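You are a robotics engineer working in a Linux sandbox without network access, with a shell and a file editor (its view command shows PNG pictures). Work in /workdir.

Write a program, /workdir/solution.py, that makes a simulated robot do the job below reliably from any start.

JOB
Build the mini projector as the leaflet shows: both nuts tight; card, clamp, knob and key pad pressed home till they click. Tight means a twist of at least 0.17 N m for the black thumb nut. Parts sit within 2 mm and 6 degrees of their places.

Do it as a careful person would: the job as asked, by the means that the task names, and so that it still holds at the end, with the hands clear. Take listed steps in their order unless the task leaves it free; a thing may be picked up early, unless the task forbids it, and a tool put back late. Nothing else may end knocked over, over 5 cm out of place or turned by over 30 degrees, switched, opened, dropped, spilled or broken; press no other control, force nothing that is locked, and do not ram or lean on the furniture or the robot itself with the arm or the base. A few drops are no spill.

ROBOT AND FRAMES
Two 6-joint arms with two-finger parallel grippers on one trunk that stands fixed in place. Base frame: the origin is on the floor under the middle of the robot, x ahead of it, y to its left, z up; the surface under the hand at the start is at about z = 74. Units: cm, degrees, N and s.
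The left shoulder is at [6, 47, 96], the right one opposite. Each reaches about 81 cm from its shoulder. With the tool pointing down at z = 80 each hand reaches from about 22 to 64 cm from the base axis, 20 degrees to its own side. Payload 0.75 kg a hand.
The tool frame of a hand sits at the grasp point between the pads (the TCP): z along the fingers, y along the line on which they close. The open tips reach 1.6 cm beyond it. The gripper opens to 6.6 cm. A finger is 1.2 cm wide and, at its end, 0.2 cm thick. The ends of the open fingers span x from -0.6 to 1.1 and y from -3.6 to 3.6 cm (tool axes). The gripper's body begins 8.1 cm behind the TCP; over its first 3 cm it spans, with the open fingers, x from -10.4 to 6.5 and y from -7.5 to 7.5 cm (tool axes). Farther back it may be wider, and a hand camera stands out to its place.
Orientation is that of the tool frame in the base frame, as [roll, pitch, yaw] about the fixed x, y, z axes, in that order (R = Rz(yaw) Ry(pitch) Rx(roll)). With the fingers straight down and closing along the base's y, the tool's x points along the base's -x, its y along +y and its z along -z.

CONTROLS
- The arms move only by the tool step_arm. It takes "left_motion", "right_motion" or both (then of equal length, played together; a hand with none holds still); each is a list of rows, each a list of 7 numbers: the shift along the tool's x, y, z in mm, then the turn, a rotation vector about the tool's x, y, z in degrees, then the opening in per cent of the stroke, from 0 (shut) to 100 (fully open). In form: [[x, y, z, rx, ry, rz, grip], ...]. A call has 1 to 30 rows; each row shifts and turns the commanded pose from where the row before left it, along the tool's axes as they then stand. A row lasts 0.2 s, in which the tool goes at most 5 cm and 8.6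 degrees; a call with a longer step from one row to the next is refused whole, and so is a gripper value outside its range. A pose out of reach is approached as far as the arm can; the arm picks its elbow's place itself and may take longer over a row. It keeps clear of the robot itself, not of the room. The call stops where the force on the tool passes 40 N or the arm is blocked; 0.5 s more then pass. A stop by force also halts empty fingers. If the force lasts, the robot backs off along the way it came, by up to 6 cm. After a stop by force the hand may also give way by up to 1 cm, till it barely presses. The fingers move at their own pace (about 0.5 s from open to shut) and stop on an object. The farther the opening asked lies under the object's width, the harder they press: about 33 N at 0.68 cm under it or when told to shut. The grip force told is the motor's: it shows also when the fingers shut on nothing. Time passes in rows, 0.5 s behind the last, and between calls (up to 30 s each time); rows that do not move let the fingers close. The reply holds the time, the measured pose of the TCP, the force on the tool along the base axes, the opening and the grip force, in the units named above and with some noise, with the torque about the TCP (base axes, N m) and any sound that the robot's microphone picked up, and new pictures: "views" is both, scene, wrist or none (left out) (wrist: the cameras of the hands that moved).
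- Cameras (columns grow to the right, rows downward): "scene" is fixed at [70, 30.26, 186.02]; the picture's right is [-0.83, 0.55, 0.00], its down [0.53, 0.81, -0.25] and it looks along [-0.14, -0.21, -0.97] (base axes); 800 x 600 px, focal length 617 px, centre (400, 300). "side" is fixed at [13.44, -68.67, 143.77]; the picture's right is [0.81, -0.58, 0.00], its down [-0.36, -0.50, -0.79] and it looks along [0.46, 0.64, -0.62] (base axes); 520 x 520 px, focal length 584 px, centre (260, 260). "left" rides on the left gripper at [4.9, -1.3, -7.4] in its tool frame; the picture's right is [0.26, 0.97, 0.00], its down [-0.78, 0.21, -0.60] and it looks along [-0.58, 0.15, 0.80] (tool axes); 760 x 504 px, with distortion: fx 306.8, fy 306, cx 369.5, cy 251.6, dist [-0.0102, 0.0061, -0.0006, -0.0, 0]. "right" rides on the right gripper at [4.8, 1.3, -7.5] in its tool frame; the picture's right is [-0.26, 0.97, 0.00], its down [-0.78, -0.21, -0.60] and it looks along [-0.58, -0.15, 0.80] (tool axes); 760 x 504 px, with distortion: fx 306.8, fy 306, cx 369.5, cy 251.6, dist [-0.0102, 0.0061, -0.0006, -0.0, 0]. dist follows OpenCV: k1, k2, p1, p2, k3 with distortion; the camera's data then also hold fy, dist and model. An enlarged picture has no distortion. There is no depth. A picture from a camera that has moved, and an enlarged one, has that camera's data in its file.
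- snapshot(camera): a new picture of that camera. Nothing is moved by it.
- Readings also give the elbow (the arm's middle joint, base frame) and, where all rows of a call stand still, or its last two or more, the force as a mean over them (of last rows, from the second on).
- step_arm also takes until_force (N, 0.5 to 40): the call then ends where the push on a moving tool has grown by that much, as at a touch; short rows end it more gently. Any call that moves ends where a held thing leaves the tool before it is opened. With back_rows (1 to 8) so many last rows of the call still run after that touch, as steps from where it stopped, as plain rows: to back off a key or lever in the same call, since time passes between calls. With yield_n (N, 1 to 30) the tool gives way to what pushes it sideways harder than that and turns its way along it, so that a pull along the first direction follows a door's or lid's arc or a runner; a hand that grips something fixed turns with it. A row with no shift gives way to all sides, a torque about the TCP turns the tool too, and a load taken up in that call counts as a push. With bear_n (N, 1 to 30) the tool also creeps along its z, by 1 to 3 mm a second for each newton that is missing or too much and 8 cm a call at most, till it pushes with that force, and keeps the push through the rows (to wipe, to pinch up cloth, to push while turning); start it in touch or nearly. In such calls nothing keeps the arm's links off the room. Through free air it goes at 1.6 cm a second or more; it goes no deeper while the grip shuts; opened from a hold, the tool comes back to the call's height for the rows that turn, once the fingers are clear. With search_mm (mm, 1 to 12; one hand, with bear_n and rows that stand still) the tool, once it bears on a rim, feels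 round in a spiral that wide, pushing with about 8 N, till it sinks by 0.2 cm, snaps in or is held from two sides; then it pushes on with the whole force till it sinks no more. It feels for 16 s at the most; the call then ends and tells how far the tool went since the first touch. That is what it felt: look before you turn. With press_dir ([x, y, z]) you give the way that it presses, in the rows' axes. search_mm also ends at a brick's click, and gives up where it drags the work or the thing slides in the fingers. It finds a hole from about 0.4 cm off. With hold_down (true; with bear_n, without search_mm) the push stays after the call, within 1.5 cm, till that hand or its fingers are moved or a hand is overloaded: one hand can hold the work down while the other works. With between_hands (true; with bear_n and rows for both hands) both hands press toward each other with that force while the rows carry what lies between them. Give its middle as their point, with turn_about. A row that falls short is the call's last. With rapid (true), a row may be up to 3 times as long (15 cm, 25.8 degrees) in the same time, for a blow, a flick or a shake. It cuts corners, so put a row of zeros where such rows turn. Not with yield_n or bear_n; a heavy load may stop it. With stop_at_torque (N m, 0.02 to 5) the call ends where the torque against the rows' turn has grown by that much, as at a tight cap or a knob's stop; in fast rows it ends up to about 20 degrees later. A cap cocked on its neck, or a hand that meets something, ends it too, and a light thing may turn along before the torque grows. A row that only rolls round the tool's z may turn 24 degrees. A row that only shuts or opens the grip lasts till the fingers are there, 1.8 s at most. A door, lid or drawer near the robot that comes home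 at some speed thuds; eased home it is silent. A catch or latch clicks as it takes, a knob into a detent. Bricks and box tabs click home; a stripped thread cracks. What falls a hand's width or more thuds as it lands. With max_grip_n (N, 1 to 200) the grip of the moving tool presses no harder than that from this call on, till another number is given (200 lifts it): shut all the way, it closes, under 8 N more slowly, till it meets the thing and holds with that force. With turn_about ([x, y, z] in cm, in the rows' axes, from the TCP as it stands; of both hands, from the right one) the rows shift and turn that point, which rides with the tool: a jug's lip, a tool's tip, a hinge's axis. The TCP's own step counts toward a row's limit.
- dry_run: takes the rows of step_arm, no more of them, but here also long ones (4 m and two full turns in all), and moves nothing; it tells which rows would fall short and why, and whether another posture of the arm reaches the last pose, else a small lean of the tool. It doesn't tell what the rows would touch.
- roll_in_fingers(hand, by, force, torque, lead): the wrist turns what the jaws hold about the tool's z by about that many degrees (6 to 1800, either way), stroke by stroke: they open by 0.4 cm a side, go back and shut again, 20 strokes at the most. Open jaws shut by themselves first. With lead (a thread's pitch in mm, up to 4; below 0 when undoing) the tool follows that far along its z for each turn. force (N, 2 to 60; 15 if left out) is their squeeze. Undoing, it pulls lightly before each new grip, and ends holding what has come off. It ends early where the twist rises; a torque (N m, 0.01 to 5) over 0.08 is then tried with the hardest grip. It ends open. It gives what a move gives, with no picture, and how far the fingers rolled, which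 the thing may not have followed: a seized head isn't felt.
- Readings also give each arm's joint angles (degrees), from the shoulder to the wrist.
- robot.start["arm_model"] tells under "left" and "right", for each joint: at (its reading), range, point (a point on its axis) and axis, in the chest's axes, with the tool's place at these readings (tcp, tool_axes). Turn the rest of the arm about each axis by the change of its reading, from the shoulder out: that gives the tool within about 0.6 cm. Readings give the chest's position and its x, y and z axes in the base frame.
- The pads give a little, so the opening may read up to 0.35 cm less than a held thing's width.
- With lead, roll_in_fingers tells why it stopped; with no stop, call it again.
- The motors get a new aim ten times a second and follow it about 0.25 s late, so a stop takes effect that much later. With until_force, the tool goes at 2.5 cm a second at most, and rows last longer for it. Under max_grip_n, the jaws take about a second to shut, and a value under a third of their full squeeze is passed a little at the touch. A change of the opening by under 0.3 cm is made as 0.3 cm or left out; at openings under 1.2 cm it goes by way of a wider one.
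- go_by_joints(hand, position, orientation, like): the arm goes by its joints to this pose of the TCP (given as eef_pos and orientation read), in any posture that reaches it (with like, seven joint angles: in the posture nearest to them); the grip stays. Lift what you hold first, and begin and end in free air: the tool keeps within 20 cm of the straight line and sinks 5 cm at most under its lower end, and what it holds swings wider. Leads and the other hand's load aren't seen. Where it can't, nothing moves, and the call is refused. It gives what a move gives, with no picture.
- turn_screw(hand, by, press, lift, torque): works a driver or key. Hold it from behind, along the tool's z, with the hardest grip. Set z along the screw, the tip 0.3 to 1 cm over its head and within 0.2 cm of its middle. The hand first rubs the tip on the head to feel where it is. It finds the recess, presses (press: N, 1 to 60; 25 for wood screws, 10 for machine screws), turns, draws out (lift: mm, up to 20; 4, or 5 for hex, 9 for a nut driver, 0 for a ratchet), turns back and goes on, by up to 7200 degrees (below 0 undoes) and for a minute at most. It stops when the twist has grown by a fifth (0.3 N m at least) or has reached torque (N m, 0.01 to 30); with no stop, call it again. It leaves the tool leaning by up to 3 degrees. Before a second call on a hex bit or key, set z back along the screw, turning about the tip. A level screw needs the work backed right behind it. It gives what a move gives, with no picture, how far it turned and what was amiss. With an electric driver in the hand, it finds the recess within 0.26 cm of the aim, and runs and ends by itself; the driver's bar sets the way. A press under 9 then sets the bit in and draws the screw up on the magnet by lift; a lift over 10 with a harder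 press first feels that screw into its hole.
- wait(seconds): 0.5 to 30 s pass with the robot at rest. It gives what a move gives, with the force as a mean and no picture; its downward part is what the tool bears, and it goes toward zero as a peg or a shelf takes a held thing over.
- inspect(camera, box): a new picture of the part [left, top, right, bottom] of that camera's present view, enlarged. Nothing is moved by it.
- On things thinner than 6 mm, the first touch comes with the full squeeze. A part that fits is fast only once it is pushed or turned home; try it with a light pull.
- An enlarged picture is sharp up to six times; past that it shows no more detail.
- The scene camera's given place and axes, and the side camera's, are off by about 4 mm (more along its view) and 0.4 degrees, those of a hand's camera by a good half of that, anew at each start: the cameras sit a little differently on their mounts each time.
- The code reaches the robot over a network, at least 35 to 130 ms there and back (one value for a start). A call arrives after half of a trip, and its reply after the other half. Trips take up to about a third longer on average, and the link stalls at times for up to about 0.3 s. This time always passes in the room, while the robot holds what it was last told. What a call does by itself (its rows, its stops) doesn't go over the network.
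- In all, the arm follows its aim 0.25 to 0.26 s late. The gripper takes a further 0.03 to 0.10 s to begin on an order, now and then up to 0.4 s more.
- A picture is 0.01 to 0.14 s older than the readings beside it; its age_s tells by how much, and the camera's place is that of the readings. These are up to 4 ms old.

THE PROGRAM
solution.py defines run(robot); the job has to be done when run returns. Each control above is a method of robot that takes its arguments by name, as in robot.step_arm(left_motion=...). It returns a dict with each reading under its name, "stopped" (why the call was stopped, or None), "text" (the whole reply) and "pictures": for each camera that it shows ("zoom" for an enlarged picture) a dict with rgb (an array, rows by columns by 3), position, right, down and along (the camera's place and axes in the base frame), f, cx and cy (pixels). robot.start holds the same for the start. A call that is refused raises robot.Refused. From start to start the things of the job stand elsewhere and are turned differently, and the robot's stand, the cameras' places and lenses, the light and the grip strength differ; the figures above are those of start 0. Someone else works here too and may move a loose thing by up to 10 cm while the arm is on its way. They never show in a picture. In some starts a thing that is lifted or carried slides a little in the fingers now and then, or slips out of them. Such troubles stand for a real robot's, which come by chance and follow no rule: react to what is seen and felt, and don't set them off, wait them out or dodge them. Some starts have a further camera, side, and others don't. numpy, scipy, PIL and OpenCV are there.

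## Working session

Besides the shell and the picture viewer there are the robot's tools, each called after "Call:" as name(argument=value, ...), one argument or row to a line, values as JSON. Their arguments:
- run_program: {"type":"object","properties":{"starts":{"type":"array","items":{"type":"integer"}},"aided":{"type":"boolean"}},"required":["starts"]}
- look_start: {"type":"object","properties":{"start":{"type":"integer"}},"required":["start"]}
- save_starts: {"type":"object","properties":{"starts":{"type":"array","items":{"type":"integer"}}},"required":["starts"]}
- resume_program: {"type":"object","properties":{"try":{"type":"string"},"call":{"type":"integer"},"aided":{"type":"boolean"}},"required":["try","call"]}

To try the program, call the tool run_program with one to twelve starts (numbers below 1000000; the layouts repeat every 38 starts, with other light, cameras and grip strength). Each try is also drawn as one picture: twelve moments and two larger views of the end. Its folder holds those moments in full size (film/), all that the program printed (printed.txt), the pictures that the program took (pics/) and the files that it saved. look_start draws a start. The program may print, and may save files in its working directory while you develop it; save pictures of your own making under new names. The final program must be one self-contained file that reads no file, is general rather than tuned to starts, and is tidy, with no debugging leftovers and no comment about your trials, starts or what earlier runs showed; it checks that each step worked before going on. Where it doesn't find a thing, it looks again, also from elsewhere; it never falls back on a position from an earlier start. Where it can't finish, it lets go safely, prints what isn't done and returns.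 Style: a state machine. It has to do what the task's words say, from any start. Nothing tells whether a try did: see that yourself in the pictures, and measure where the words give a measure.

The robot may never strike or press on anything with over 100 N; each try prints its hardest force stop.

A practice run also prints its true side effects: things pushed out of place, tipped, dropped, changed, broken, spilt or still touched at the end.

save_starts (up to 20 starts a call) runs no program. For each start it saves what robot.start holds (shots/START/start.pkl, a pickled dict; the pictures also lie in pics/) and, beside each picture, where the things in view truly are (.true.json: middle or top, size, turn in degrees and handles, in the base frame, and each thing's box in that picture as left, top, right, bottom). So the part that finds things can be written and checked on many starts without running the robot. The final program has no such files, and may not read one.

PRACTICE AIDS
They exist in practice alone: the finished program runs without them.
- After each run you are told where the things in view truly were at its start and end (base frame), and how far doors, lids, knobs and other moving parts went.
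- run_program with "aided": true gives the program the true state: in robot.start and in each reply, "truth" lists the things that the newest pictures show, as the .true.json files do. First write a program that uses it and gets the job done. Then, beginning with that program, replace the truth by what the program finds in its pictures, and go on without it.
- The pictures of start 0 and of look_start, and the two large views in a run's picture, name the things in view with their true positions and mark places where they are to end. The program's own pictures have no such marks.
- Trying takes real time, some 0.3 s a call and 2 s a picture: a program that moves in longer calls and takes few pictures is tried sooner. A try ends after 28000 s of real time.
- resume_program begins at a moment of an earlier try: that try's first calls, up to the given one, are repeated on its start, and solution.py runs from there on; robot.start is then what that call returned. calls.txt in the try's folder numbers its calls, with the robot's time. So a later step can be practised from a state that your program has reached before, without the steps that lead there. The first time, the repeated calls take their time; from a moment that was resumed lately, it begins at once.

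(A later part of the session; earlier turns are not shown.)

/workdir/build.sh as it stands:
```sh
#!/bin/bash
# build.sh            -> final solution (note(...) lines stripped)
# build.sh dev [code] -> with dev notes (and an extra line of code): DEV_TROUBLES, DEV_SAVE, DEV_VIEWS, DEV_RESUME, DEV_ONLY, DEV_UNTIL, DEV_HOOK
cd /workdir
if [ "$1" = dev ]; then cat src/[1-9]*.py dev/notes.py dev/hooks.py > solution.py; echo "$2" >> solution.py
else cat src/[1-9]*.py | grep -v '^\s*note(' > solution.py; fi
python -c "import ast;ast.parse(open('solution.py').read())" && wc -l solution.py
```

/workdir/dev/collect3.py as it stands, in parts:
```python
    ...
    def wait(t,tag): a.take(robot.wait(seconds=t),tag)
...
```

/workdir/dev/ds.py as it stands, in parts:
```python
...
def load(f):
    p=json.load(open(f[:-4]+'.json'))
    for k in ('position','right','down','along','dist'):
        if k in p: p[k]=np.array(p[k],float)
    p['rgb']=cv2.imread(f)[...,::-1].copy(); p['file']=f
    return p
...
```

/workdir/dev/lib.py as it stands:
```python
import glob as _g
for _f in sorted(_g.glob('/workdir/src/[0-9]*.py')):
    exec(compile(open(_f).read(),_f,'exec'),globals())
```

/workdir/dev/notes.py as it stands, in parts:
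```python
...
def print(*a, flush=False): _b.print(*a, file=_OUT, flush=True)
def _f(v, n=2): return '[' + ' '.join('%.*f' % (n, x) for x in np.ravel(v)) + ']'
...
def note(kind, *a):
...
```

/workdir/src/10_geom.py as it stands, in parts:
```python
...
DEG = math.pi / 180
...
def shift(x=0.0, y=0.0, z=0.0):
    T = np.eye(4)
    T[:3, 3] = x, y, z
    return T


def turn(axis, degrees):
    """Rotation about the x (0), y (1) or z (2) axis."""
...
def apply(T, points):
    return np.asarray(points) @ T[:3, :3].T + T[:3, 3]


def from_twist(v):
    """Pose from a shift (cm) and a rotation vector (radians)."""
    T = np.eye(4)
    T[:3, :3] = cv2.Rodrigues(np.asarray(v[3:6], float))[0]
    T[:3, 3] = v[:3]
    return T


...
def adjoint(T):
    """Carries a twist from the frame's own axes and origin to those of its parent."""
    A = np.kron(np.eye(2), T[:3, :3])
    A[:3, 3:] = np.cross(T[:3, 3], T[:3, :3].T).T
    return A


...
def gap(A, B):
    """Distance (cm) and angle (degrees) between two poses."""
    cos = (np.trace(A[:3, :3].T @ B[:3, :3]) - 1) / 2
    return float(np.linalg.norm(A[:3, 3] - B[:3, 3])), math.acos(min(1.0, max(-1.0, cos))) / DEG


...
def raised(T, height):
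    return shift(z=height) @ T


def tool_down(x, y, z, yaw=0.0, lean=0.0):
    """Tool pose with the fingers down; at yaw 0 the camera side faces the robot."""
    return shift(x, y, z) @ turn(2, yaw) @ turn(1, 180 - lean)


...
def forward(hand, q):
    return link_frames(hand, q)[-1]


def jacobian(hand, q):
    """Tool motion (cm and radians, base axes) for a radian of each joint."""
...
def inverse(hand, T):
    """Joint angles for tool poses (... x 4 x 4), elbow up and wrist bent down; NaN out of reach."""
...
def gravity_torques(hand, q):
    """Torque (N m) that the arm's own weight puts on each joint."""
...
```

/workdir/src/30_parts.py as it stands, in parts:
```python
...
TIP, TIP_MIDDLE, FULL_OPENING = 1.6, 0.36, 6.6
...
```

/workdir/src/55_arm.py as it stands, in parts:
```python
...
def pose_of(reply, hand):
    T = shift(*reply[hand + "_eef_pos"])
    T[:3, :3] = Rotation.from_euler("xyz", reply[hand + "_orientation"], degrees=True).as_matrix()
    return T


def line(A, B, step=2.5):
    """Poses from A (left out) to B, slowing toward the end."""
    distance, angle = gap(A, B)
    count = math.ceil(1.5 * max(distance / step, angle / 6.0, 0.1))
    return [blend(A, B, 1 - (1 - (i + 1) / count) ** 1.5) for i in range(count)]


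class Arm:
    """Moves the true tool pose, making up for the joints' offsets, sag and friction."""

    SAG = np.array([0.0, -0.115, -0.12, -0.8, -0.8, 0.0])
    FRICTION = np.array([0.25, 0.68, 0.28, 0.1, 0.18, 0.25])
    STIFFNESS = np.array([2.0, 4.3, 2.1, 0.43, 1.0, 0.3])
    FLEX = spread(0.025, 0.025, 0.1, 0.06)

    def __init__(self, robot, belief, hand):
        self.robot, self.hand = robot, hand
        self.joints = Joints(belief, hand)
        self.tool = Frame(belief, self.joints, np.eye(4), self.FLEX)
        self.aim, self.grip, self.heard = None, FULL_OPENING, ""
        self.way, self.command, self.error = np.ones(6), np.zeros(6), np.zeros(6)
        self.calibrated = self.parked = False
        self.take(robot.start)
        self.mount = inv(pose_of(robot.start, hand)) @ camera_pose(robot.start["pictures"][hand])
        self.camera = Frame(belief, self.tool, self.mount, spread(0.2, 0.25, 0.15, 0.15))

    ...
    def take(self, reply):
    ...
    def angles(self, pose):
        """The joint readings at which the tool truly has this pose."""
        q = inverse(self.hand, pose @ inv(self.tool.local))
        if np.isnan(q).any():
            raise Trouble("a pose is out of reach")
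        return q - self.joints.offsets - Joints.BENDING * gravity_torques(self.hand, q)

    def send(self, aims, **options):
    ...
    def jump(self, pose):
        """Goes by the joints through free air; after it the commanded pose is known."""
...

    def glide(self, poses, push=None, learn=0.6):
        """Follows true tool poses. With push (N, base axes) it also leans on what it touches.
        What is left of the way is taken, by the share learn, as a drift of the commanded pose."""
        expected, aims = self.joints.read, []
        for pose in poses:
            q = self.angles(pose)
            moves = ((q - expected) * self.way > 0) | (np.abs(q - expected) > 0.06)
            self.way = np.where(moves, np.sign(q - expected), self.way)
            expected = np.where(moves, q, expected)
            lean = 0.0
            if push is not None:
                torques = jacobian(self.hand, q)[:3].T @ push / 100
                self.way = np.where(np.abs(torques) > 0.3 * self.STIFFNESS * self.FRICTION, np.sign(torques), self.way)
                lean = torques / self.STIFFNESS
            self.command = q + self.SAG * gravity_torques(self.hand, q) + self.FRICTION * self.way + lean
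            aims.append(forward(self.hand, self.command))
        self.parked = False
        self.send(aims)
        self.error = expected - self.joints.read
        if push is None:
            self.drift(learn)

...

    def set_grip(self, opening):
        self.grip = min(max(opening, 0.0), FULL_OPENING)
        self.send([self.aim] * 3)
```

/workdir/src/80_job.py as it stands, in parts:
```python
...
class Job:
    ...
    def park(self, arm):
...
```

```bash
cd /workdir/dev; export OMP_NUM_THREADS=1; cat > ctl.py <<'E'
from dbg import *
def series(path,hand):
    L=pickle.load(open(path,'rb')); aim=None; out=[]; prev=None
    for c,n,k,r in L:
        P=pose_of(r,hand); q=inverse(hand,P); rows=None
        if n=='go_by_joints' and k['hand']==hand:
            aim=shift(*k['position']); aim[:3,:3]=Rotation.from_euler('xyz',k['orientation'],degrees=True).as_matrix(); path_=[inverse(hand,aim)]; rows=[]
        elif n=='step_arm' and hand+'_motion' in k and aim is not None:
            rows=np.array(k[hand+'_motion']); path_=[]
            for row in rows: aim=aim@from_twist(np.r_[row[:3]/10,row[3:6]*DEG]); path_.append(inverse(hand,aim))
            if r['stopped']: aim=P; rows=None
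        elif n=='roll_in_fingers' and k['hand']==hand: aim=None
        if rows is not None and prev is not None:
            out.append(dict(c=c,cmd=path_[-1],path=np.array(path_),q=q,q0=prev,F=np.array(r[hand+'_contact_force']),tau=gravity_torques(hand,q),n=len(rows),P=P,aim=aim,rows=rows,grip=r[hand+'_gripper_force']))
        prev=q
    return out
if __name__=='__main__':
    S=series('/workdir/data/v/016_0_log.pkl','left')
    for s in S:
        if 248<=s['c']<=275 or 292<=s['c']<=312: print(s['c'],s['n'],'dq',(s['q']-s['q0']).round(2),'lag',(s['cmd']-s['q']-Arm.SAG*s['tau']).round(2),s['F'].round(0))
E
python ctl.py
```

```text
249 4 dq [ 0.01  4.07  4.78 -0.64 -9.67 -0.02] lag [ 0.13  0.85  0.21 -0.08  0.11 -0.25] [ 0. -0.  1.]
250 1 dq [ 0.03  0.36  0.27 -0.03  0.58 -0.04] lag [ 0.11  0.64 -0.06  0.24  0.01 -0.22] [-1.  2.  0.]
251 1 dq [-0.02  0.09 -0.64  0.31 -0.41 -0.15] lag [ 0.12 -0.86 -0.11  0.04 -0.14 -0.04] [ 0.  0. -2.]
252 1 dq [ 0.02 -0.03  0.22 -0.07  0.11  0.25] lag [ 0.11 -0.94  0.46 -0.17  0.15  0.3 ] [ 2. -4. -1.]
254 1 dq [ 0.01 -0.09  0.14 -0.2  -0.17  0.48] lag [ 0.09 -0.94  0.71 -0.04 -0.53 -0.18] [ 1. -2. -2.]
255 1 dq [ 0.   -0.14  0.69  0.08 -0.95 -0.52] lag [ 0.09 -0.84  0.21  0.14  0.23 -0.45] [ 2. -3. -1.]
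256 1 dq [ 0.   -0.03 -0.01  0.14  0.47 -0.15] lag [ 0.09  0.59 -0.56  0.01  0.48 -0.29] [-2.  3.  1.]
257 1 dq [ 0.04  0.09 -0.4   0.    0.31  0.03] lag [ 0.05  0.58 -0.38 -0.26  0.26  0.27] [-2.  2.  0.]
258 1 dq [-0.07  0.03 -0.35 -0.06  0.1  -0.05] lag [-0.4   0.56 -0.01 -0.27 -0.29  0.41] [-2.  3.  0.]
259 1 dq [-0.1   0.09  0.12 -0.19 -0.35 -0.02] lag [-0.3   0.46  0.64 -0.11 -0.09  0.55] [ 0. -1.  0.]
260 1 dq [ 0.11 -0.08  0.24 -0.01  0.37  0.72] lag [ 0.15 -0.86  0.54  0.17 -0.04 -0.04] [ 2. -2. -1.]
261 1 dq [ 0.07  0.07 -0.05  0.06 -0.33 -0.46] lag [ 0.08 -0.94  0.6   0.19 -0.25 -0.39] [ 3. -2. -1.]
262 2 dq [-0.01 -0.05  0.48  0.08 -0.82 -0.23] lag [-0.45  0.68  0.29  0.15  0.23 -0.18] [-0. -0.  1.]
263 2 dq [-0.14  0.39 -0.16  0.32  0.34 -0.06] lag [-0.34  0.62 -0.16 -0.18  0.18  0.48] [-3.  2.  1.]
264 2 dq [ 0.16 -0.03  0.09 -0.4  -0.32  0.41] lag [ 0.    0.88 -0.16  0.02 -0.17  0.07] [-3.  4.  4.]
265 1 dq [-0.11 -0.03 -0.67  0.28  1.56 -0.43] lag [-0.39 -1.26  0.12 -0.06 -0.17 -0.01] [ 0. -1. -2.]
266 1 dq [-0.1  -0.37  0.01 -0.24 -0.6   0.18] lag [-0.27 -1.19  0.84 -0.15 -0.23  0.47] [ 2. -2. -1.]
267 1 dq [ 0.12 -0.36  0.54 -0.13 -0.09  0.27] lag [ 0.18 -0.91  0.46  0.01  0.28  0.25] [ 3. -2. -0.]
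269 1 dq [ 0.06 -0.03  0.1   0.07  0.15  0.03] lag [ 0.11  0.73 -0.28  0.26  0.06 -0.39] [-1.  2.  0.]
270 1 dq [ 0.03  0.17  0.08  0.36 -0.4  -0.31] lag [ 0.05  0.79 -0.55 -0.03  0.01 -0.22] [-2.  2.  0.]
271 1 dq [-0.02  0.11 -0.19 -0.34  0.12  0.11] lag [-0.45  0.8  -0.59 -0.03  0.41  0.22] [-3.  2.  1.]
272 2 dq [-0.06  0.36 -0.13  0.02 -0.33  0.04] lag [-0.43  0.72 -0.47  0.22  0.13  0.18] [-2.  3.  0.]
273 2 dq [ 0.    0.09  0.01  0.06 -0.4  -0.02] lag [-0.44  0.83  0.19  0.2   0.29  0.18] [-0. -0.  0.]
274 2 dq [-0.09  0.07  0.08  0.19 -0.02  0.04] lag [-0.35  1.02  0.26  0.02  0.1   0.16] [-2.  2.  3.]
275 2 dq [ 0.    0.13 -0.06 -0.04  0.13  0.02] lag [ 0.14  1.11  0.42 -0.14 -0.34 -0.36] [-3.  3.  7.]
292 1 dq [ 0.    0.05  0.58 -0.03 -0.54  0.02] lag [ 0.08  0.97 -0.35  0.08  0.7  -0.23] [ 0. -0.  0.]
294 1 dq [-0.05  0.29 -0.33  0.26  0.81 -0.35] lag [-0.39  0.81 -0.63 -0.17  0.34  0.1 ] [-1.  2. -0.]
295 1 dq [-0.02  0.06 -0.15 -0.28 -0.58  0.58] lag [-0.37 -0.67  0.15 -0.23  0.27  0.2 ] [ 2. -2. -0.]
296 1 dq [ 0.04 -0.22  0.57 -0.09  0.04 -0.22] lag [-0.4  -0.55 -0.26 -0.1   0.63 -0.24] [ 1. -1.  0.]
297 1 dq [-0.03 -0.05 -0.53  0.03  0.47 -0.24] lag [-0.39 -0.46 -0.47  0.12  0.18 -0.02] [-1.  1. -0.]
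298 1 dq [ 0.01  0.24  0.02  0.04 -0.44  0.5 ] lag [-0.4   0.69  0.21  0.16  0.01  0.1 ] [-1.  1.  1.]
299 1 dq [-0.01  0.03 -0.02  0.   -0.01 -0.01] lag [-0.4  -0.78  0.35  0.2   0.03 -0.58] [ 1. -2. -1.]
300 1 dq [-0.05  0.01 -0.05  0.33  0.1  -0.87] lag [-0.35 -0.89  0.54 -0.08 -0.06  0.12] [ 2. -2. -2.]
301 1 dq [-0.03 -0.2   0.62 -0.19 -0.55  0.54] lag [-0.28 -0.8   0.09 -0.23  0.44  0.43] [ 3. -3. -1.]
302 2 dq [ 0.12  0.06 -0.08 -0.32 -0.05  0.34] lag [ 0.11  0.84 -0.41  0.07  0.27  0.1 ] [-2.  2.  0.]
303 2 dq [ 0.02  0.32 -0.16  0.05 -0.36 -0.1 ] lag [ 0.09  0.74 -0.15  0.22  0.32 -0.3 ] [-2.  1.  1.]
304 2 dq [ 0.01 -0.02  0.16  0.09 -0.02 -0.22] lag [ 0.08  0.98  0.35  0.14  0.02 -0.09] [-0.  1.  4.]
305 1 dq [ 0.   -0.22 -0.39 -0.02  1.63  0.01] lag [-0.42 -1.05 -0.28  0.15  0.08 -0.09] [ 1. -0. -2.]
306 1 dq [-0.08 -0.12  0.03  0.09 -0.3  -0.02] lag [-0.39 -1.07  0.29  0.15 -0.3  -0.07] [ 1. -1. -1.]
308 1 dq [ 0.01 -0.14  0.07 -0.05 -0.65  0.03] lag [-0.43 -0.97  0.47  0.35 -0.14 -0.09] [ 2. -3. -1.]
309 1 dq [-0.   -0.18  0.56  0.29 -0.22 -0.01] lag [-0.46 -0.76  0.03  0.2   0.48 -0.09] [ 2. -3. -2.]
310 1 dq [-0.   -0.02 -0.04 -0.02  0.16  0.  ] lag [-0.48  0.73 -0.7  -0.01  0.48 -0.1 ] [-2.  2.  1.]
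311 1 dq [-0.05  0.21 -0.46  0.    0.25 -0.06] lag [-0.44  0.68 -0.45 -0.04  0.31 -0.04] [-2.  3. -1.]
312 1 dq [-0.1   0.02  0.2  -0.01 -0.63  0.01] lag [-0.34  0.69 -0.   -0.05  0.5  -0.02] [ 2. -1.  1.]
```

```bash
cd /workdir/dev; export OMP_NUM_THREADS=1; python - <<'E'
from ctl import *
for run,hand in (('0','left'),('0','right'),('3','left'),('7','left'),('12','left')):
    S=series('/workdir/data/v/016_%s_log.pkl'%run,hand)
    print(run,hand,len(S))
    for j in range(6):
        X=[];Y=[]
        for s in S:
            if s['n']>=4 and abs(s['F']).max()<5:
                d=s['path'][-1,j]-s['path'][-4,j]; d1=s['path'][-1,j]-s['path'][-2,j]
                if abs(d)>1.5 and d*d1>0: X.append([1,np.sign(d),s['tau'][j]*(j in(1,2,4))]); Y.append((s['cmd']-s['q'])[j])
        X=np.array(X);Y=np.array(Y)
        if len(Y)<6: continue
        b=np.linalg.lstsq(X,Y,rcond=None)[0]; r=Y-X@b
        print('  J%d n=%d c,band,sag'%(j+1,len(Y)),b.round(3),'sd %.2f'%r.std(),'autocorr %.2f'%np.corrcoef(r[1:],r[:-1])[0,1], 'tau %.1f+-%.1f'%(X[:,2].mean(),X[:,2].std()))
    z=[s for s in S if s['n'] and np.abs(s['rows'][:,:6]).max()<1e-6 and abs(s['F']).max()<4]
    print('  still calls',len(z),np.sqrt(np.mean([(s['q']-s['q0'])**2 for s in z],0)))
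E
```

```text
0 left 501
  J1 n=28 c,band,sag [-0.167  0.219  0.   ] sd 0.12 autocorr 0.19 tau 0.0+-0.0
  J2 n=71 c,band,sag [-0.022  0.691 -0.117] sd 0.23 autocorr 0.31 tau 9.6+-2.3
  J3 n=55 c,band,sag [ 0.125  0.419 -0.181] sd 0.30 autocorr 0.41 tau 4.4+-0.5
  J5 n=73 c,band,sag [ 0.182  0.099 -0.074] sd 0.22 autocorr 0.28 tau 0.0+-0.1
  J6 n=19 c,band,sag [-0.13   0.334  0.   ] sd 0.20 autocorr -0.10 tau 0.0+-0.0
  still calls 30 [0.054 0.16  0.137 0.208 0.307 0.228]
0 right 135
  J1 n=11 c,band,sag [-0.209  0.328  0.   ] sd 0.12 autocorr 0.36 tau 0.0+-0.0
  J2 n=33 c,band,sag [ 0.747  0.767 -0.203] sd 0.21 autocorr 0.16 tau 9.9+-2.4
  J3 n=23 c,band,sag [ 0.162  0.51  -0.117] sd 0.25 autocorr 0.31 tau 4.5+-0.5
  J4 n=14 c,band,sag [0.228 0.189 0.   ] sd 0.31 autocorr 0.47 tau 0.0+-0.0
  J5 n=32 c,band,sag [-0.103  0.143 -0.291] sd 0.25 autocorr 0.48 tau 0.0+-0.2
  J6 n=30 c,band,sag [-0.176  0.367  0.   ] sd 0.23 autocorr 0.33 tau 0.0+-0.0
  still calls 13 [0.083 0.147 0.178 0.266 0.197 0.32 ]
3 left 127
  J1 n=14 c,band,sag [-0.023  0.135  0.   ] sd 0.10 autocorr -0.14 tau 0.0+-0.0
  J2 n=29 c,band,sag [ 0.049  0.601 -0.117] sd 0.18 autocorr 0.04 tau 7.3+-2.5
  J3 n=11 c,band,sag [ 0.294  0.35  -0.232] sd 0.25 autocorr 0.02 tau 4.5+-0.6
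  J5 n=19 c,band,sag [0.075 0.172 0.545] sd 0.20 autocorr 0.36 tau 0.0+-0.1
  J6 n=11 c,band,sag [-0.013  0.278  0.   ] sd 0.13 autocorr -0.04 tau 0.0+-0.0
  still calls 12 [0.127 0.144 0.141 0.257 0.258 0.33 ]
7 left 195
  J1 n=15 c,band,sag [ 0.464 -0.124  0.   ] sd 0.45 autocorr -0.10 tau 0.0+-0.0
  J2 n=32 c,band,sag [-0.293  0.73  -0.075] sd 0.18 autocorr -0.26 tau 8.8+-2.5
  J3 n=16 c,band,sag [ 0.134  0.399 -0.214] sd 0.19 autocorr -0.08 tau 4.4+-0.5
  J5 n=32 c,band,sag [ 0.14   0.199 -0.322] sd 0.19 autocorr -0.23 tau 0.1+-0.2
  J6 n=13 c,band,sag [0.496 0.323 0.   ] sd 0.51 autocorr 0.63 tau 0.0+-0.0
  still calls 11 [0.039 0.085 0.162 0.119 0.251 0.091]
12 left 102
  J1 n=6 c,band,sag [ 0.478 -0.469  0.   ] sd 0.54 autocorr 0.05 tau 0.0+-0.0
  J2 n=21 c,band,sag [-0.211  0.748 -0.045] sd 0.68 autocorr 0.81 tau 10.6+-1.6
  J3 n=12 c,band,sag [ 1.024  0.281 -0.369] sd 0.36 autocorr -0.15 tau 4.6+-0.3
  J5 n=18 c,band,sag [0.256 0.137 0.627] sd 0.43 autocorr 0.51 tau 0.0+-0.1
  J6 n=11 c,band,sag [-0.088  0.408  0.   ] sd 0.56 autocorr 0.23 tau 0.0+-0.0
  still calls 10 [0.053 0.245 0.108 0.2   0.27  0.209]
```

```bash
cd /workdir; cat > /tmp/exp.py <<'E'
def hook(job):
    a=job.arms['left']; R=job.robot; job.park(job.arms['right'])
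    P=tool_down(38,10,92,-40); a.jump(P)
    def go(tag,qs):
        a.send([forward('left',q) for q in qs]); print(tag,_f(a.joints.read-qs[-1]+a.SAG*gravity_torques('left',qs[-1])),_f((forward('left',a.joints.read)[:3,3]-forward('left',qs[-1]-a.SAG*gravity_torques('left',qs[-1]))[:3,3])*10,1))
    q=inverse('left',a.aim)
    for i in range(6): go('still1',[q])
    for i in range(4): go('still5',[q]*5)
    for i in range(6): q=q+1e-3; go('tiny1',[q])
    for i in range(6): go('tiny5',[q+1e-3*k for k in range(1,6)]); q=q+5e-3
    band=np.array([.28,.75,.42,.15,.17,.33])
    for i in range(8): go('dither6',[q+band*s for s in (1.5,-1.2,.9,-.6,.3,0)])
    for i in range(8): go('dither10',[q+band*s for s in (1.5,1.5,-1.25,-1.25,1,1,-.7,-.7,.3,0)])
    for i in range(10): q=inverse('left',raised(forward('left',q),-.2)); go('down1',[q])
    for i in range(10):
        qs=[inverse('left',raised(forward('left',q),-.05*k)) for k in range(1,5)]; q=qs[-1]; go('down4',qs)
    for i in range(8):
        qs=[inverse('left',raised(forward('left',q),h)) for h in (1,2,1.4,.8,.4,.15,0)]; go('updown',qs)
    for i in range(4): a.take(R.wait(seconds=0.5)); print('wait',_f(a.joints.read-q))
    raise SystemExit
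DEV_HOOK=hook
E
./build.sh dev "$(cat /tmp/exp.py)"
```

```text
2137 solution.py
```

Call:
run_program(
  starts=[3],
  aided=true,
)

```text
start 3: the program ran to its end; ended at 105 s after 72 calls; force stops 0; side effects: none; picture: runs/017_start3/film.png
truly, at the start (base frame, cm): projector chassis middle [40.0, 13.0, 77.5], turned -90.0 degrees; finned lamp block middle [30.2, 39.0, 76.2], turned 110.0 degrees; reflector funnel middle [51.9, 22.8, 76.2], turned -88.0 degrees; grooved lens plate middle [47.2, 46.4, 76.8], turned -90.0 degrees; orange heat filter middle [47.1, 38.4, 76.8], turned -90.0 degrees; blue picture panel middle [47.2, 50.4, 76.8], turned -90.0 degrees; grooved lens plate middle [47.1, 34.4, 76.8], turned -90.0 degrees; green framed mirror middle [47.1, 42.4, 76.8], turned -90.0 degrees; cooling fan middle [55.9, 45.1, 76.0], turned -89.0 degrees; green main board middle [31.3, 30.4, 75.0], turned 98.0 degrees; speaker middle [28.3, 18.0, 75.1], turned -9.0 degrees; projector lens middle [52.9, 12.0, 75.8], turned -76.0 degrees; white projector cover middle [47.3, -21.4, 77.4], turned 151.0 degrees; red driver card middle [24.7, 30.6, 75.8], turned -110.0 degrees; yellow lens clamp middle [25.0, 9.2, 74.6], turned -76.0 degrees; black thumb nut middle [50.9, -2.2, 74.6], turned -64.0 degrees
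truly, at the end (base frame, cm): projector chassis middle [40.0, 13.0, 77.5], turned -90.0 degrees; finned lamp block middle [30.2, 39.0, 76.2], turned 110.0 degrees; reflector funnel middle [51.9, 22.8, 76.2], turned -88.0 degrees; grooved lens plate middle [47.2, 46.4, 76.8], turned -90.0 degrees; orange heat filter middle [47.1, 38.4, 76.8], turned -90.0 degrees; blue picture panel middle [47.2, 50.4, 76.8], turned -90.0 degrees; grooved lens plate middle [47.1, 34.4, 76.8], turned -90.0 degrees; green framed mirror middle [47.1, 42.4, 76.8], turned -90.0 degrees; cooling fan middle [55.9, 45.1, 76.0], turned -89.0 degrees; speaker middle [28.3, 18.0, 75.1], turned -9.0 degrees; projector lens middle [52.9, 12.0, 75.8], turned -76.0 degrees; white projector cover middle [47.3, -21.4, 77.4], turned 151.0 degrees; red driver card middle [24.7, 30.6, 75.8], turned -110.0 degrees; yellow lens clamp middle [25.0, 9.2, 74.6], turned -76.0 degrees; black thumb nut middle [50.9, -2.2, 74.6], turned -64.0 degrees; black thumb nut middle [32.5, -32.8, 74.6], turned 31.0 degrees
```

```bash
cd /workdir; cat runs/017_start3/log.txt
```

```text
still1 [0.08 -0.80 0.61 -0.03 -0.35 0.19] [-1.2 0.5 3.7]
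still1 [0.08 -0.77 0.56 -0.03 -0.33 0.18] [-1.1 0.4 3.7]
still1 [0.08 -0.74 0.52 -0.03 -0.31 0.18] [-1.0 0.3 3.7]
still1 [0.07 -0.80 0.60 -0.04 -0.43 0.19] [-0.9 0.3 3.8]
still1 [0.07 -0.78 0.55 -0.04 -0.41 0.18] [-0.8 0.2 3.8]
still1 [0.08 -0.76 0.53 -0.04 -0.40 0.19] [-0.8 0.1 3.8]
still5 [0.12 -0.75 0.47 -0.04 -0.36 0.23] [-1.0 -0.2 4.0]
still5 [0.11 -0.74 0.45 -0.04 -0.35 0.22] [-0.9 -0.2 4.0]
still5 [0.10 -0.70 0.38 -0.04 -0.32 0.21] [-0.7 -0.3 4.0]
still5 [0.11 -0.74 0.45 -0.06 -0.45 0.22] [-0.6 -0.4 4.0]
tiny1 [0.11 -0.74 0.45 -0.06 -0.45 0.22] [-0.6 -0.4 4.0]
tiny1 [0.10 -0.73 0.42 -0.06 -0.44 0.21] [-0.5 -0.4 4.1]
tiny1 [0.10 -0.71 0.40 -0.06 -0.43 0.22] [-0.5 -0.5 4.1]
tiny1 [0.08 -0.72 0.45 -0.06 -0.47 0.19] [-0.3 -0.3 3.9]
tiny1 [0.08 -0.72 0.45 -0.07 -0.48 0.19] [-0.3 -0.3 3.9]
tiny1 [0.07 -0.71 0.42 -0.07 -0.47 0.18] [-0.2 -0.3 3.9]
tiny5 [0.07 -0.70 0.39 -0.07 -0.46 0.19] [-0.1 -0.4 4.0]
tiny5 [0.06 -0.69 0.37 -0.08 -0.46 0.17] [0.0 -0.4 4.0]
tiny5 [0.04 -0.68 0.35 -0.08 -0.47 0.16] [0.2 -0.4 4.0]
tiny5 [0.04 -0.67 0.32 -0.09 -0.47 0.16] [0.3 -0.5 4.1]
tiny5 [0.03 -0.65 0.30 -0.09 -0.48 0.15] [0.5 -0.5 4.1]
tiny5 [0.03 -0.66 0.30 -0.10 -0.48 0.14] [0.5 -0.5 4.1]
dither6 [0.01 -0.24 0.24 -0.13 -0.43 0.03] [0.6 -0.2 0.8]
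dither6 [0.01 -0.24 -0.30 -0.21 0.23 0.05] [1.0 -0.2 3.6]
dither6 [0.03 -0.04 -0.00 -0.15 -0.49 0.06] [1.3 -1.2 0.3]
dither6 [0.01 0.09 -0.32 -0.11 -0.11 0.13] [1.4 -1.2 0.8]
dither6 [0.00 0.14 -0.15 -0.12 0.29 0.02] [0.0 0.5 -0.4]
dither6 [-0.06 0.04 -0.04 -0.06 -0.04 -0.05] [0.7 0.2 -0.2]
dither6 [-0.05 0.07 -0.22 -0.10 -0.09 -0.04] [1.4 -0.5 0.5]
dither6 [-0.04 0.08 -0.36 -0.08 0.14 -0.03] [1.2 -0.5 1.1]
dither10 [-0.02 -0.22 0.25 -0.30 -0.23 -0.05] [0.7 0.9 0.6]
dither10 [0.02 0.08 -0.10 -0.06 -0.02 0.03] [0.3 -0.4 -0.2]
dither10 [-0.07 0.10 -0.33 -0.20 0.01 -0.03] [1.9 -0.3 0.8]
dither10 [-0.09 -0.22 0.11 -0.09 -0.12 -0.27] [0.8 0.6 1.3]
dither10 [-0.09 0.12 -0.23 -0.21 -0.21 -0.24] [2.2 -0.4 0.1]
dither10 [-0.16 0.12 -0.32 -0.01 -0.15 -0.37] [2.3 -0.6 0.6]
dither10 [0.03 -0.11 0.05 0.06 0.11 -0.09] [-0.7 0.1 0.7]
dither10 [0.09 -0.12 0.02 -0.11 -0.23 0.01] [0.2 -0.9 0.9]
down1 [0.11 -0.22 -0.22 -0.15 -0.09 0.03] [0.7 -1.4 3.0]
down1 [0.07 -0.30 -0.44 -0.09 -0.10 -0.01] [1.5 -2.2 4.8]
down1 [0.11 -0.41 -0.57 -0.13 -0.06 0.03] [1.7 -2.8 6.4]
down1 [0.08 -0.52 -0.66 -0.14 0.04 0.01] [2.1 -2.7 7.8]
down1 [0.07 -0.61 -0.63 -0.06 -0.01 -0.02] [2.0 -3.0 8.5]
down1 [0.07 -0.71 -0.52 -0.07 -0.13 -0.02] [2.0 -2.9 8.7]
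down1 [0.07 -0.68 -0.68 -0.07 0.01 -0.02] [2.3 -3.1 9.3]
down1 [0.04 -0.74 -0.49 -0.07 -0.11 -0.05] [2.2 -2.7 8.9]
down1 [0.04 -0.79 -0.34 -0.06 -0.12 -0.06] [1.7 -2.2 8.5]
down1 [0.07 -0.92 -0.31 -0.07 -0.12 -0.02] [1.6 -2.4 9.5]
down4 [0.04 -0.79 -0.41 -0.07 -0.15 -0.05] [2.1 -2.6 8.9]
down4 [0.03 -0.66 -0.62 -0.06 0.03 -0.06] [2.4 -2.9 8.8]
down4 [0.04 -0.72 -0.64 -0.07 0.01 -0.04] [2.5 -3.1 9.4]
down4 [0.02 -0.80 -0.54 -0.07 -0.01 -0.07] [2.4 -2.7 9.6]
down4 [0.03 -0.77 -0.50 -0.06 0.01 -0.07] [2.2 -2.6 9.1]
down4 [0.01 -0.57 -0.78 -0.06 0.09 -0.08] [2.9 -3.2 8.8]
down4 [0.02 -0.63 -0.65 -0.06 0.03 -0.07] [2.6 -3.1 8.6]
down4 [0.01 -0.65 -0.82 -0.07 0.12 -0.08] [3.2 -3.4 9.6]
down4 [0.02 -0.57 -0.77 -0.06 0.09 -0.07] [2.9 -3.3 8.7]
down4 [0.02 -0.53 -0.84 -0.07 0.03 -0.06] [3.3 -3.8 8.7]
updown [0.04 -0.55 -0.67 -0.06 -0.03 -0.05] [2.7 -3.4 8.0]
updown [0.04 -0.55 -0.67 -0.06 -0.03 -0.05] [2.7 -3.4 8.0]
updown [0.04 -0.53 -0.64 -0.06 -0.08 -0.05] [2.7 -3.4 7.7]
updown [0.01 -0.53 -0.55 -0.06 -0.16 -0.09] [2.8 -3.1 7.3]
updown [0.00 -0.54 -0.51 -0.04 -0.10 -0.09] [2.5 -2.8 7.1]
updown [0.02 -0.56 -0.59 -0.06 -0.10 -0.07] [2.7 -3.2 7.7]
updown [0.03 -0.61 -0.33 -0.04 -0.22 -0.06] [2.0 -2.6 6.8]
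updown [0.07 -0.56 -0.69 -0.07 -0.10 -0.02] [2.8 -3.8 8.2]
wait [0.07 0.61 -0.06 -0.06 -0.05 -0.02]
wait [0.07 0.68 -0.14 -0.05 0.06 -0.02]
wait [0.05 0.67 -0.10 -0.04 0.03 -0.05]
wait [0.05 0.65 -0.03 -0.04 -0.02 -0.04]
dev stop
```

```bash
cd /workdir; python - <<'E'
p='src/55_arm.py'; s=open(p).read()
a=s.index('    def glide(self'); b=s.index('    def set_grip')
s=s[:a]+'''    def glide(self, poses, push=None):
        """Follows true tool poses. With push (N, base axes) it also leans on what it touches."""
        start = expected = self.joints.read
        aims = []
        for pose in poses:
            q = self.angles(pose)
            moves = ((q - expected) * self.way > 0) | (np.abs(q - expected) > self.STICKY)
            self.way = np.where(moves, np.sign(q - expected), self.way)
            expected = np.where(moves, q, expected)
            lean = 0.0
            if push is not None:
                torques = jacobian(self.hand, q)[:3].T @ push / 100
                self.way = np.where(np.abs(torques) > 0.3 * self.STIFFNESS * self.FRICTION, np.sign(torques), self.way)
                lean = torques / self.STIFFNESS
            aims.append(forward(self.hand, expected + self.SAG * gravity_torques(self.hand, q) + self.FRICTION * self.way + self.lag + lean))
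        self.parked = False
        self.send(aims)
        if push is None:
            self.lag = np.clip(self.lag + 0.4 * (expected - self.joints.read) * (np.abs(expected - start) > 0.8), -0.8, 0.8)

    def trim(self, pose, point):
        """A small step toward a tool pose. A joint that would have to turn back a little stays, and the others make up for it."""
        error = self.angles(pose) - self.joints.read
        motion = np.diag([1, 1, 0.4, 7, 7, 7]) @ adjoint(shift(*-self.pose[:3, :3] @ point)) @ jacobian(self.hand, self.joints.read)
        free, step = (error * self.way > 0) | (np.abs(error) > self.STICKY), np.zeros(6)
        free[3:5] = True
        step[free] = np.linalg.lstsq(motion[:, free], motion @ error, rcond=None)[0]
        way = np.where(np.abs(step) > 0.06, np.sign(step), self.way)
        step += self.TURNING * self.FRICTION * (way - self.way)
        self.way, command = way, inverse(self.hand, self.aim)
        self.send([forward(self.hand, command + share * step) for share in self.RAMP])

    def miss(self, pose, point=(0, 0, TIP)):
        """How far a point that rides on the tool is from where this tool pose would put it."""
        return apply(pose, point) - apply(self.pose, point)

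    def move(self, pose, within=0.5, point=(0, 0, TIP), step=2.5):
        """A straight move, trimmed until the point is this close to its aim."""
        if gap(self.pose, pose)[0] > 0.4 or gap(self.pose, pose)[1] > 1.5:
            self.glide(line(self.pose, pose, step))
        for _ in range(6):
            note("servo", self, self.miss(pose, point), within)
            if np.linalg.norm(self.miss(pose, point) * [1, 1, 0.4]) < within:
                break
            self.trim(pose, point)
        return float(np.linalg.norm(self.miss(pose, point)))

'''+s[b:]
s=s.replace('''    FRICTION = np.array([0.25, 0.68, 0.28, 0.1, 0.18, 0.25])
''','''    FRICTION = np.array([0.25, 0.7, 0.4, 0.12, 0.15, 0.3])
    STICKY = np.array([0.25, 0.2, 0.25, 0.06, 0.06, 0.4])
    TURNING = 0.8
    RAMP = (0.6, 0.9, 1.0)
''')
s=s.replace("SAG = np.array([0.0, -0.115, -0.12, -0.8, -0.8, 0.0])","SAG = np.array([0.0, -0.115, -0.14, -0.8, -0.8, 0.0])")
s=s.replace("self.way, self.command, self.error = np.ones(6), np.zeros(6), np.zeros(6)","self.way, self.lag = np.ones(6), np.zeros(6)")
open(p,'w').write(s)
E
cat > /tmp/exp.py <<'E'
def hook(job):
    for hand,base in (('left',tool_down(38,10,90,-40)),('right',tool_down(36,0,90,40))):
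      a=job.arms[hand]; job.park(job.arms['right' if hand=='left' else 'left']); a.jump(base)
      rng=np.random.default_rng(0); pt=np.array([.4,0,4.])
      for name,T,ramp in (('A',.8,(.6,.9,1)),('B',.6,(.6,.9,1)),('C',.8,(1,)),('D',1,(.5,.8,.95,1))):
        Arm.TURNING=T; Arm.RAMP=ramp; E=[]; D=[]
        for i in range(3):
            P=shift(*rng.normal(size=3)*(3,3,1))@base@turn(2,rng.normal()*25)
            a.glide(line(a.pose,raised(P,4))+line(raised(P,4),P)); e=[a.miss(P,pt)]
            P=shift(*rng.normal(size=2)*.1)@P
            for k in range(3): a.trim(P,pt); e.append(a.miss(P,pt))
            for k in range(1,4): a.trim(raised(P,-.25*k),pt); e.append(a.miss(raised(P,-.25*k),pt))
            E.append(e)
        E=np.array(E)*10; print(hand,name,'xy',_f(np.sqrt((E[...,:2]**2).sum(2).mean(0))),'z',_f(np.sqrt((E[...,2]**2).mean(0)),1),'lag',_f(a.lag))
    raise SystemExit
DEV_HOOK=hook
E
./build.sh dev "$(cat /tmp/exp.py)"
```

```text
2143 solution.py
```

Call:
run_program(
  starts=[5],
  aided=true,
)

```text
start 5: the program ran to its end; ended at 143 s after 96 calls; force stops 0; side effects: none; picture: runs/018_start5/film.png
truly, at the start (base frame, cm): projector chassis middle [44.6, 11.3, 77.5], turned 85.0 degrees; finned lamp block middle [39.8, 28.6, 76.2], turned 104.0 degrees; reflector funnel middle [52.8, 53.0, 76.2], turned 70.0 degrees; grooved lens plate middle [48.0, 41.0, 76.8], turned -90.0 degrees; orange heat filter middle [48.0, 33.0, 76.8], turned -90.0 degrees; blue picture panel middle [48.0, 45.0, 76.8], turned -90.0 degrees; grooved lens plate middle [48.0, 29.0, 76.8], turned -90.0 degrees; green framed mirror middle [48.0, 37.0, 76.8], turned -90.0 degrees; cooling fan middle [54.2, -6.9, 76.0], turned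 -43.0 degrees; green main board middle [56.8, 21.4, 75.0], turned 75.0 degrees; speaker middle [40.0, 50.5, 75.1], turned 68.0 degrees; projector lens middle [29.5, 6.8, 75.8], turned -100.0 degrees; white projector cover middle [54.4, -30.3, 77.4], turned 87.0 degrees; red driver card middle [23.6, 25.0, 75.8], turned -121.0 degrees; yellow lens clamp middle [58.2, -14.2, 74.6], turned 67.0 degrees; black thumb nut middle [57.5, -0.2, 74.6], turned 139.0 degrees
truly, at the end (base frame, cm): projector chassis middle [44.6, 11.3, 77.5], turned 85.0 degrees; finned lamp block middle [39.8, 28.6, 76.2], turned 104.0 degrees; reflector funnel middle [52.8, 53.0, 76.2], turned 70.0 degrees; grooved lens plate middle [48.0, 41.0, 76.8], turned -90.0 degrees; orange heat filter middle [48.0, 33.0, 76.8], turned -90.0 degrees; blue picture panel middle [48.0, 45.0, 76.8], turned -90.0 degrees; grooved lens plate middle [48.0, 29.0, 76.8], turned -90.0 degrees; green framed mirror middle [48.0, 37.0, 76.8], turned -90.0 degrees; cooling fan middle [54.2, -6.9, 76.0], turned -43.0 degrees; green main board middle [56.8, 21.4, 75.0], turned 75.0 degrees; speaker middle [40.0, 50.5, 75.1], turned 68.0 degrees; projector lens middle [29.5, 6.8, 75.8], turned -100.0 degrees; white projector cover middle [54.4, -30.3, 77.4], turned 87.0 degrees; red driver card middle [23.6, 25.0, 75.8], turned -121.0 degrees; yellow lens clamp middle [58.2, -14.2, 74.6], turned 67.0 degrees; black thumb nut middle [57.5, -0.2, 74.6], turned 139.0 degrees
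```

```bash
cd /workdir; cat runs/018_start5/log.txt
```

```text
left A xy [2.46 1.48 1.73 1.01 1.55 1.04 1.48] z [0.8 2.6 1.8 1.9 1.5 0.8 2.4] lag [0.04 -0.08 0.24 0.00 0.03 0.02]
left B xy [1.45 1.27 1.22 1.03 1.91 1.24 2.13] z [1.2 1.9 2.1 2.4 0.6 1.9 2.0] lag [-0.01 0.21 -0.16 0.00 0.40 -0.01]
left C xy [1.38 1.96 2.24 0.89 1.66 1.70 1.11] z [1.1 3.0 2.6 1.0 2.5 2.6 1.1] lag [-0.03 0.29 -0.01 0.00 0.40 0.02]
left D xy [1.17 1.09 2.44 0.82 2.17 2.65 1.16] z [1.0 2.1 1.4 0.9 1.8 1.6 0.3] lag [-0.06 0.31 -0.08 0.00 0.28 -0.07]
Traceback (most recent call last):
  File "solution.py", line 2113, in run
    if _opt('HOOK'): _opt('HOOK')(job)
                     ~~~~~~~~~~~~^^^^^
  File "solution.py", line 2136, in hook
    a.glide(line(a.pose,raised(P,4))+line(raised(P,4),P)); e=[a.miss(P,pt)]
    ~~~~~~~^^^^^^^^^^^^^^^^^^^^^^^^^^^^^^^^^^^^^^^^^^^^^^
  File "solution.py", line 1086, in glide
    q = self.angles(pose)
  File "solution.py", line 1055, in angles
    raise Trouble("a pose is out of reach")
<run_path>.Trouble: a pose is out of reach
```

```bash
cd /workdir/dev; export OMP_NUM_THREADS=1; python - <<'E'
from ctl import *
S=series('/workdir/runs/018_start5/log.pkl','left')
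prev=None
for s in S[:24]:
    if prev is not None: print(s['c'],s['n'],'dcmd',(s['cmd']-prev).round(2),'dq',(s['q']-s['q0']).round(2),'lag',(s['cmd']-s['q']-Arm.SAG*s['tau']).round(2))
    prev=s['cmd']
E
```

```text
3 6 dcmd [ 0.22  1.4  -2.1   0.13  1.63 -2.95] dq [ 0.02  2.01 -4.02  0.26  2.08 -3.66] lag [ 0.33  0.31  1.33 -0.02 -0.34 -0.  ]
4 3 dcmd [ 0.03 -1.64  1.15  0.02 -0.29  0.  ] dq [-0.01 -0.3   1.38  0.07 -0.48 -0.13] lag [ 0.37 -1.04  1.1  -0.08 -0.15  0.13]
5 3 dcmd [ 0.12 -0.35  0.   -0.4  -0.05  0.93] dq [ 0.2  -0.39  0.19 -0.4   0.35  0.9 ] lag [ 0.29 -1.01  0.92 -0.07 -0.55  0.16]
6 3 dcmd [ 0.    0.   -0.8   0.03 -0.41 -0.81] dq [ 0.06 -0.4   0.11 -0.16 -1.01 -0.3 ] lag [ 0.24 -0.62  0.    0.12  0.06 -0.36]
7 3 dcmd [-0.    1.82 -0.27  0.27  0.7   0.05] dq [ 0.09  0.45 -0.33  0.2   0.66  0.03] lag [ 0.15  0.75  0.06  0.18  0.1  -0.34]
8 3 dcmd [-0.    0.39  0.94 -0.49 -0.83  0.63] dq [ 0.02  0.75 -0.03 -0.16 -0.3  -0.04] lag [ 0.13  0.4   1.03 -0.14 -0.43  0.33]
9 3 dcmd [-0.   -1.33  0.58 -0.16 -0.68  0.  ] dq [-0.02 -0.03  0.94 -0.13 -1.1   0.03] lag [ 0.15 -0.91  0.67 -0.18 -0.01  0.3 ]
10 12 dcmd [-6.19  1.94 -0.24  0.68 -0.47 28.63] dq [-5.79  0.56 -0.57  0.49 -0.12 28.77] lag [-0.26  0.48  0.99  0.05 -0.38  0.16]
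11 3 dcmd [-0.    0.    0.14  0.    0.04  0.  ] dq [-0.03  0.09  0.5  -0.05 -0.31 -0.02] lag [-0.22  0.39  0.63  0.1  -0.02  0.18]
12 3 dcmd [ 0.   -1.43  0.    0.12 -0.03  0.  ] dq [-0.04 -0.08  0.19  0.15 -0.08  0.01] lag [-0.18 -0.96  0.44  0.07  0.03  0.17]
13 3 dcmd [-0.   -0.17 -0.94  0.05  0.41 -0.  ] dq [ 0.   -0.26 -0.61 -0.06  0.79  0.12] lag [-0.18 -0.87  0.12  0.19 -0.35  0.05]
14 3 dcmd [ 0.    1.37  1.19  0.11 -1.24  0.  ] dq [-0.03 -0.01  0.96  0.14 -1.79  0.11] lag [-0.15  0.5   0.35  0.15  0.2  -0.07]
15 3 dcmd [ 0.    0.32  0.    0.05  0.43 -1.16] dq [ 0.03  0.28  0.02  0.09  0.51 -0.69] lag [-0.18  0.54  0.33  0.11  0.12 -0.54]
16 3 dcmd [ 0.    0.31  0.01 -0.29 -0.73 -0.  ] dq [-0.02  0.37  0.02  0.   -0.39 -0.53] lag [-0.16  0.48  0.32 -0.18 -0.23 -0.01]
17 11 dcmd [13.32 -7.94 13.73 -0.28 -5.3   0.56] dq [12.82 -8.33 13.57 -0.63 -5.57  0.24] lag [0.35 0.74 0.45 0.17 0.04 0.3 ]
18 3 dcmd [ 0.19  0.2  -0.95  0.48  0.5   0.07] dq [ 0.28  0.23 -0.01  0.46  0.21  0.29] lag [ 0.26  0.71 -0.49  0.19  0.33  0.08]
19 3 dcmd [ 0.    0.   -0.35 -0.54  0.11  0.  ] dq [-0.03  0.19 -0.49 -0.3   0.26 -0.11] lag [ 0.29  0.53 -0.35 -0.04  0.18  0.19]
20 3 dcmd [-0.   -1.23  0.    0.01  0.02  0.  ] dq [ 0.03  0.02 -0.33 -0.03  0.45  0.04] lag [ 0.26 -0.73 -0.02 -0.   -0.25  0.14]
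21 3 dcmd [-0.   -0.05  1.36 -0.02 -1.29  0.  ] dq [-0.01 -0.15  0.69  0.01 -1.4  -0.01] lag [ 0.27 -0.63  0.65 -0.03 -0.13  0.16]
22 3 dcmd [ 0.    1.42  0.23 -0.01 -0.04  0.  ] dq [ 0.    0.09  0.54 -0.21 -0.38  0.3 ] lag [ 0.26  0.7   0.33  0.17  0.21 -0.14]
23 3 dcmd [-0.    0.35  0.    0.38 -0.2  -0.76] dq [ 0.05  0.53  0.16  0.26 -0.01 -0.56] lag [ 0.22  0.52  0.16  0.28  0.01 -0.34]
24 17 dcmd [-11.49   2.58  -8.14   0.05   5.45 -63.22] dq [-10.85   2.07  -8.07   0.09   5.23 -63.19] lag [-0.43  1.09  0.13  0.16  0.24 -0.37]
25 3 dcmd [-0.19  0.34 -0.77  0.04  0.45 -0.06] dq [-0.2   0.3   0.1  -0.02  0.04 -0.19] lag [-0.42  1.12 -0.75  0.22  0.65 -0.24]
```

```bash
cd /workdir; cat > /tmp/exp.py <<'E'
def hook(job):
    a=job.arms['left']; R=job.robot; job.park(job.arms['right'])
    a.jump(tool_down(38,10,88,-40)); q=inverse('left',a.aim)
    def lag(): return q-a.SAG*gravity_torques('left',q)-a.joints.read
    def go(j,d,n=1,waits=1):
        q0=q.copy(); r0=a.joints.read; q[j]+=d; a.send([forward('left',q0+(q-q0)*(k+1)/n) for k in range(n)])
        s='J%d %+.1f n%d dq%s lag%s'%(j+1,d,n,_f(a.joints.read-r0),_f(lag()))
        for w in range(waits):
            r0=a.joints.read; a.take(R.wait(seconds=0.5)); s+=' w'+_f(a.joints.read-r0)
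        print(s)
    for j in (2,4,5,1,3,0):
        for d,n in ((2,1),(.3,1),(.3,1),(.3,3),(-2,1),(-.3,1),(-.3,1),(-.3,3)): go(j,d,n)
    raise SystemExit
DEV_HOOK=hook
E
./build.sh dev "$(cat /tmp/exp.py)"
```

```text
2141 solution.py
```

Call:
run_program(
  starts=[5],
  aided=true,
)

```text
start 5: the program ran to its end; ended at 99 s after 98 calls; force stops 0; side effects: none; picture: runs/019_start5/film.png
truly, at the start (base frame, cm): projector chassis middle [44.6, 11.3, 77.5], turned 85.0 degrees; finned lamp block middle [39.8, 28.6, 76.2], turned 104.0 degrees; reflector funnel middle [52.8, 53.0, 76.2], turned 70.0 degrees; grooved lens plate middle [48.0, 41.0, 76.8], turned -90.0 degrees; orange heat filter middle [48.0, 33.0, 76.8], turned -90.0 degrees; blue picture panel middle [48.0, 45.0, 76.8], turned -90.0 degrees; grooved lens plate middle [48.0, 29.0, 76.8], turned -90.0 degrees; green framed mirror middle [48.0, 37.0, 76.8], turned -90.0 degrees; cooling fan middle [54.2, -6.9, 76.0], turned -43.0 degrees; green main board middle [56.8, 21.4, 75.0], turned 75.0 degrees; speaker middle [40.0, 50.5, 75.1], turned 68.0 degrees; projector lens middle [29.5, 6.8, 75.8], turned -100.0 degrees; white projector cover middle [54.4, -30.3, 77.4], turned 87.0 degrees; red driver card middle [23.6, 25.0, 75.8], turned -121.0 degrees; yellow lens clamp middle [58.2, -14.2, 74.6], turned 67.0 degrees; black thumb nut middle [57.5, -0.2, 74.6], turned 139.0 degrees
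truly, at the end (base frame, cm): projector chassis middle [44.6, 11.3, 77.5], turned 85.0 degrees; finned lamp block middle [39.8, 28.6, 76.2], turned 104.0 degrees; reflector funnel middle [52.8, 53.0, 76.2], turned 70.0 degrees; grooved lens plate middle [48.0, 41.0, 76.8], turned -90.0 degrees; orange heat filter middle [48.0, 33.0, 76.8], turned -90.0 degrees; blue picture panel middle [48.0, 45.0, 76.8], turned -90.0 degrees; grooved lens plate middle [48.0, 29.0, 76.8], turned -90.0 degrees; green framed mirror middle [48.0, 37.0, 76.8], turned -90.0 degrees; cooling fan middle [54.2, -6.9, 76.0], turned -43.0 degrees; green main board middle [56.8, 21.4, 75.0], turned 75.0 degrees; speaker middle [40.0, 50.5, 75.1], turned 68.0 degrees; projector lens middle [29.5, 6.8, 75.8], turned -100.0 degrees; white projector cover middle [54.4, -30.3, 77.4], turned 87.0 degrees; red driver card middle [23.6, 25.0, 75.8], turned -121.0 degrees; yellow lens clamp middle [58.2, -14.2, 74.6], turned 67.0 degrees; black thumb nut middle [57.5, -0.2, 74.6], turned 139.0 degrees
```

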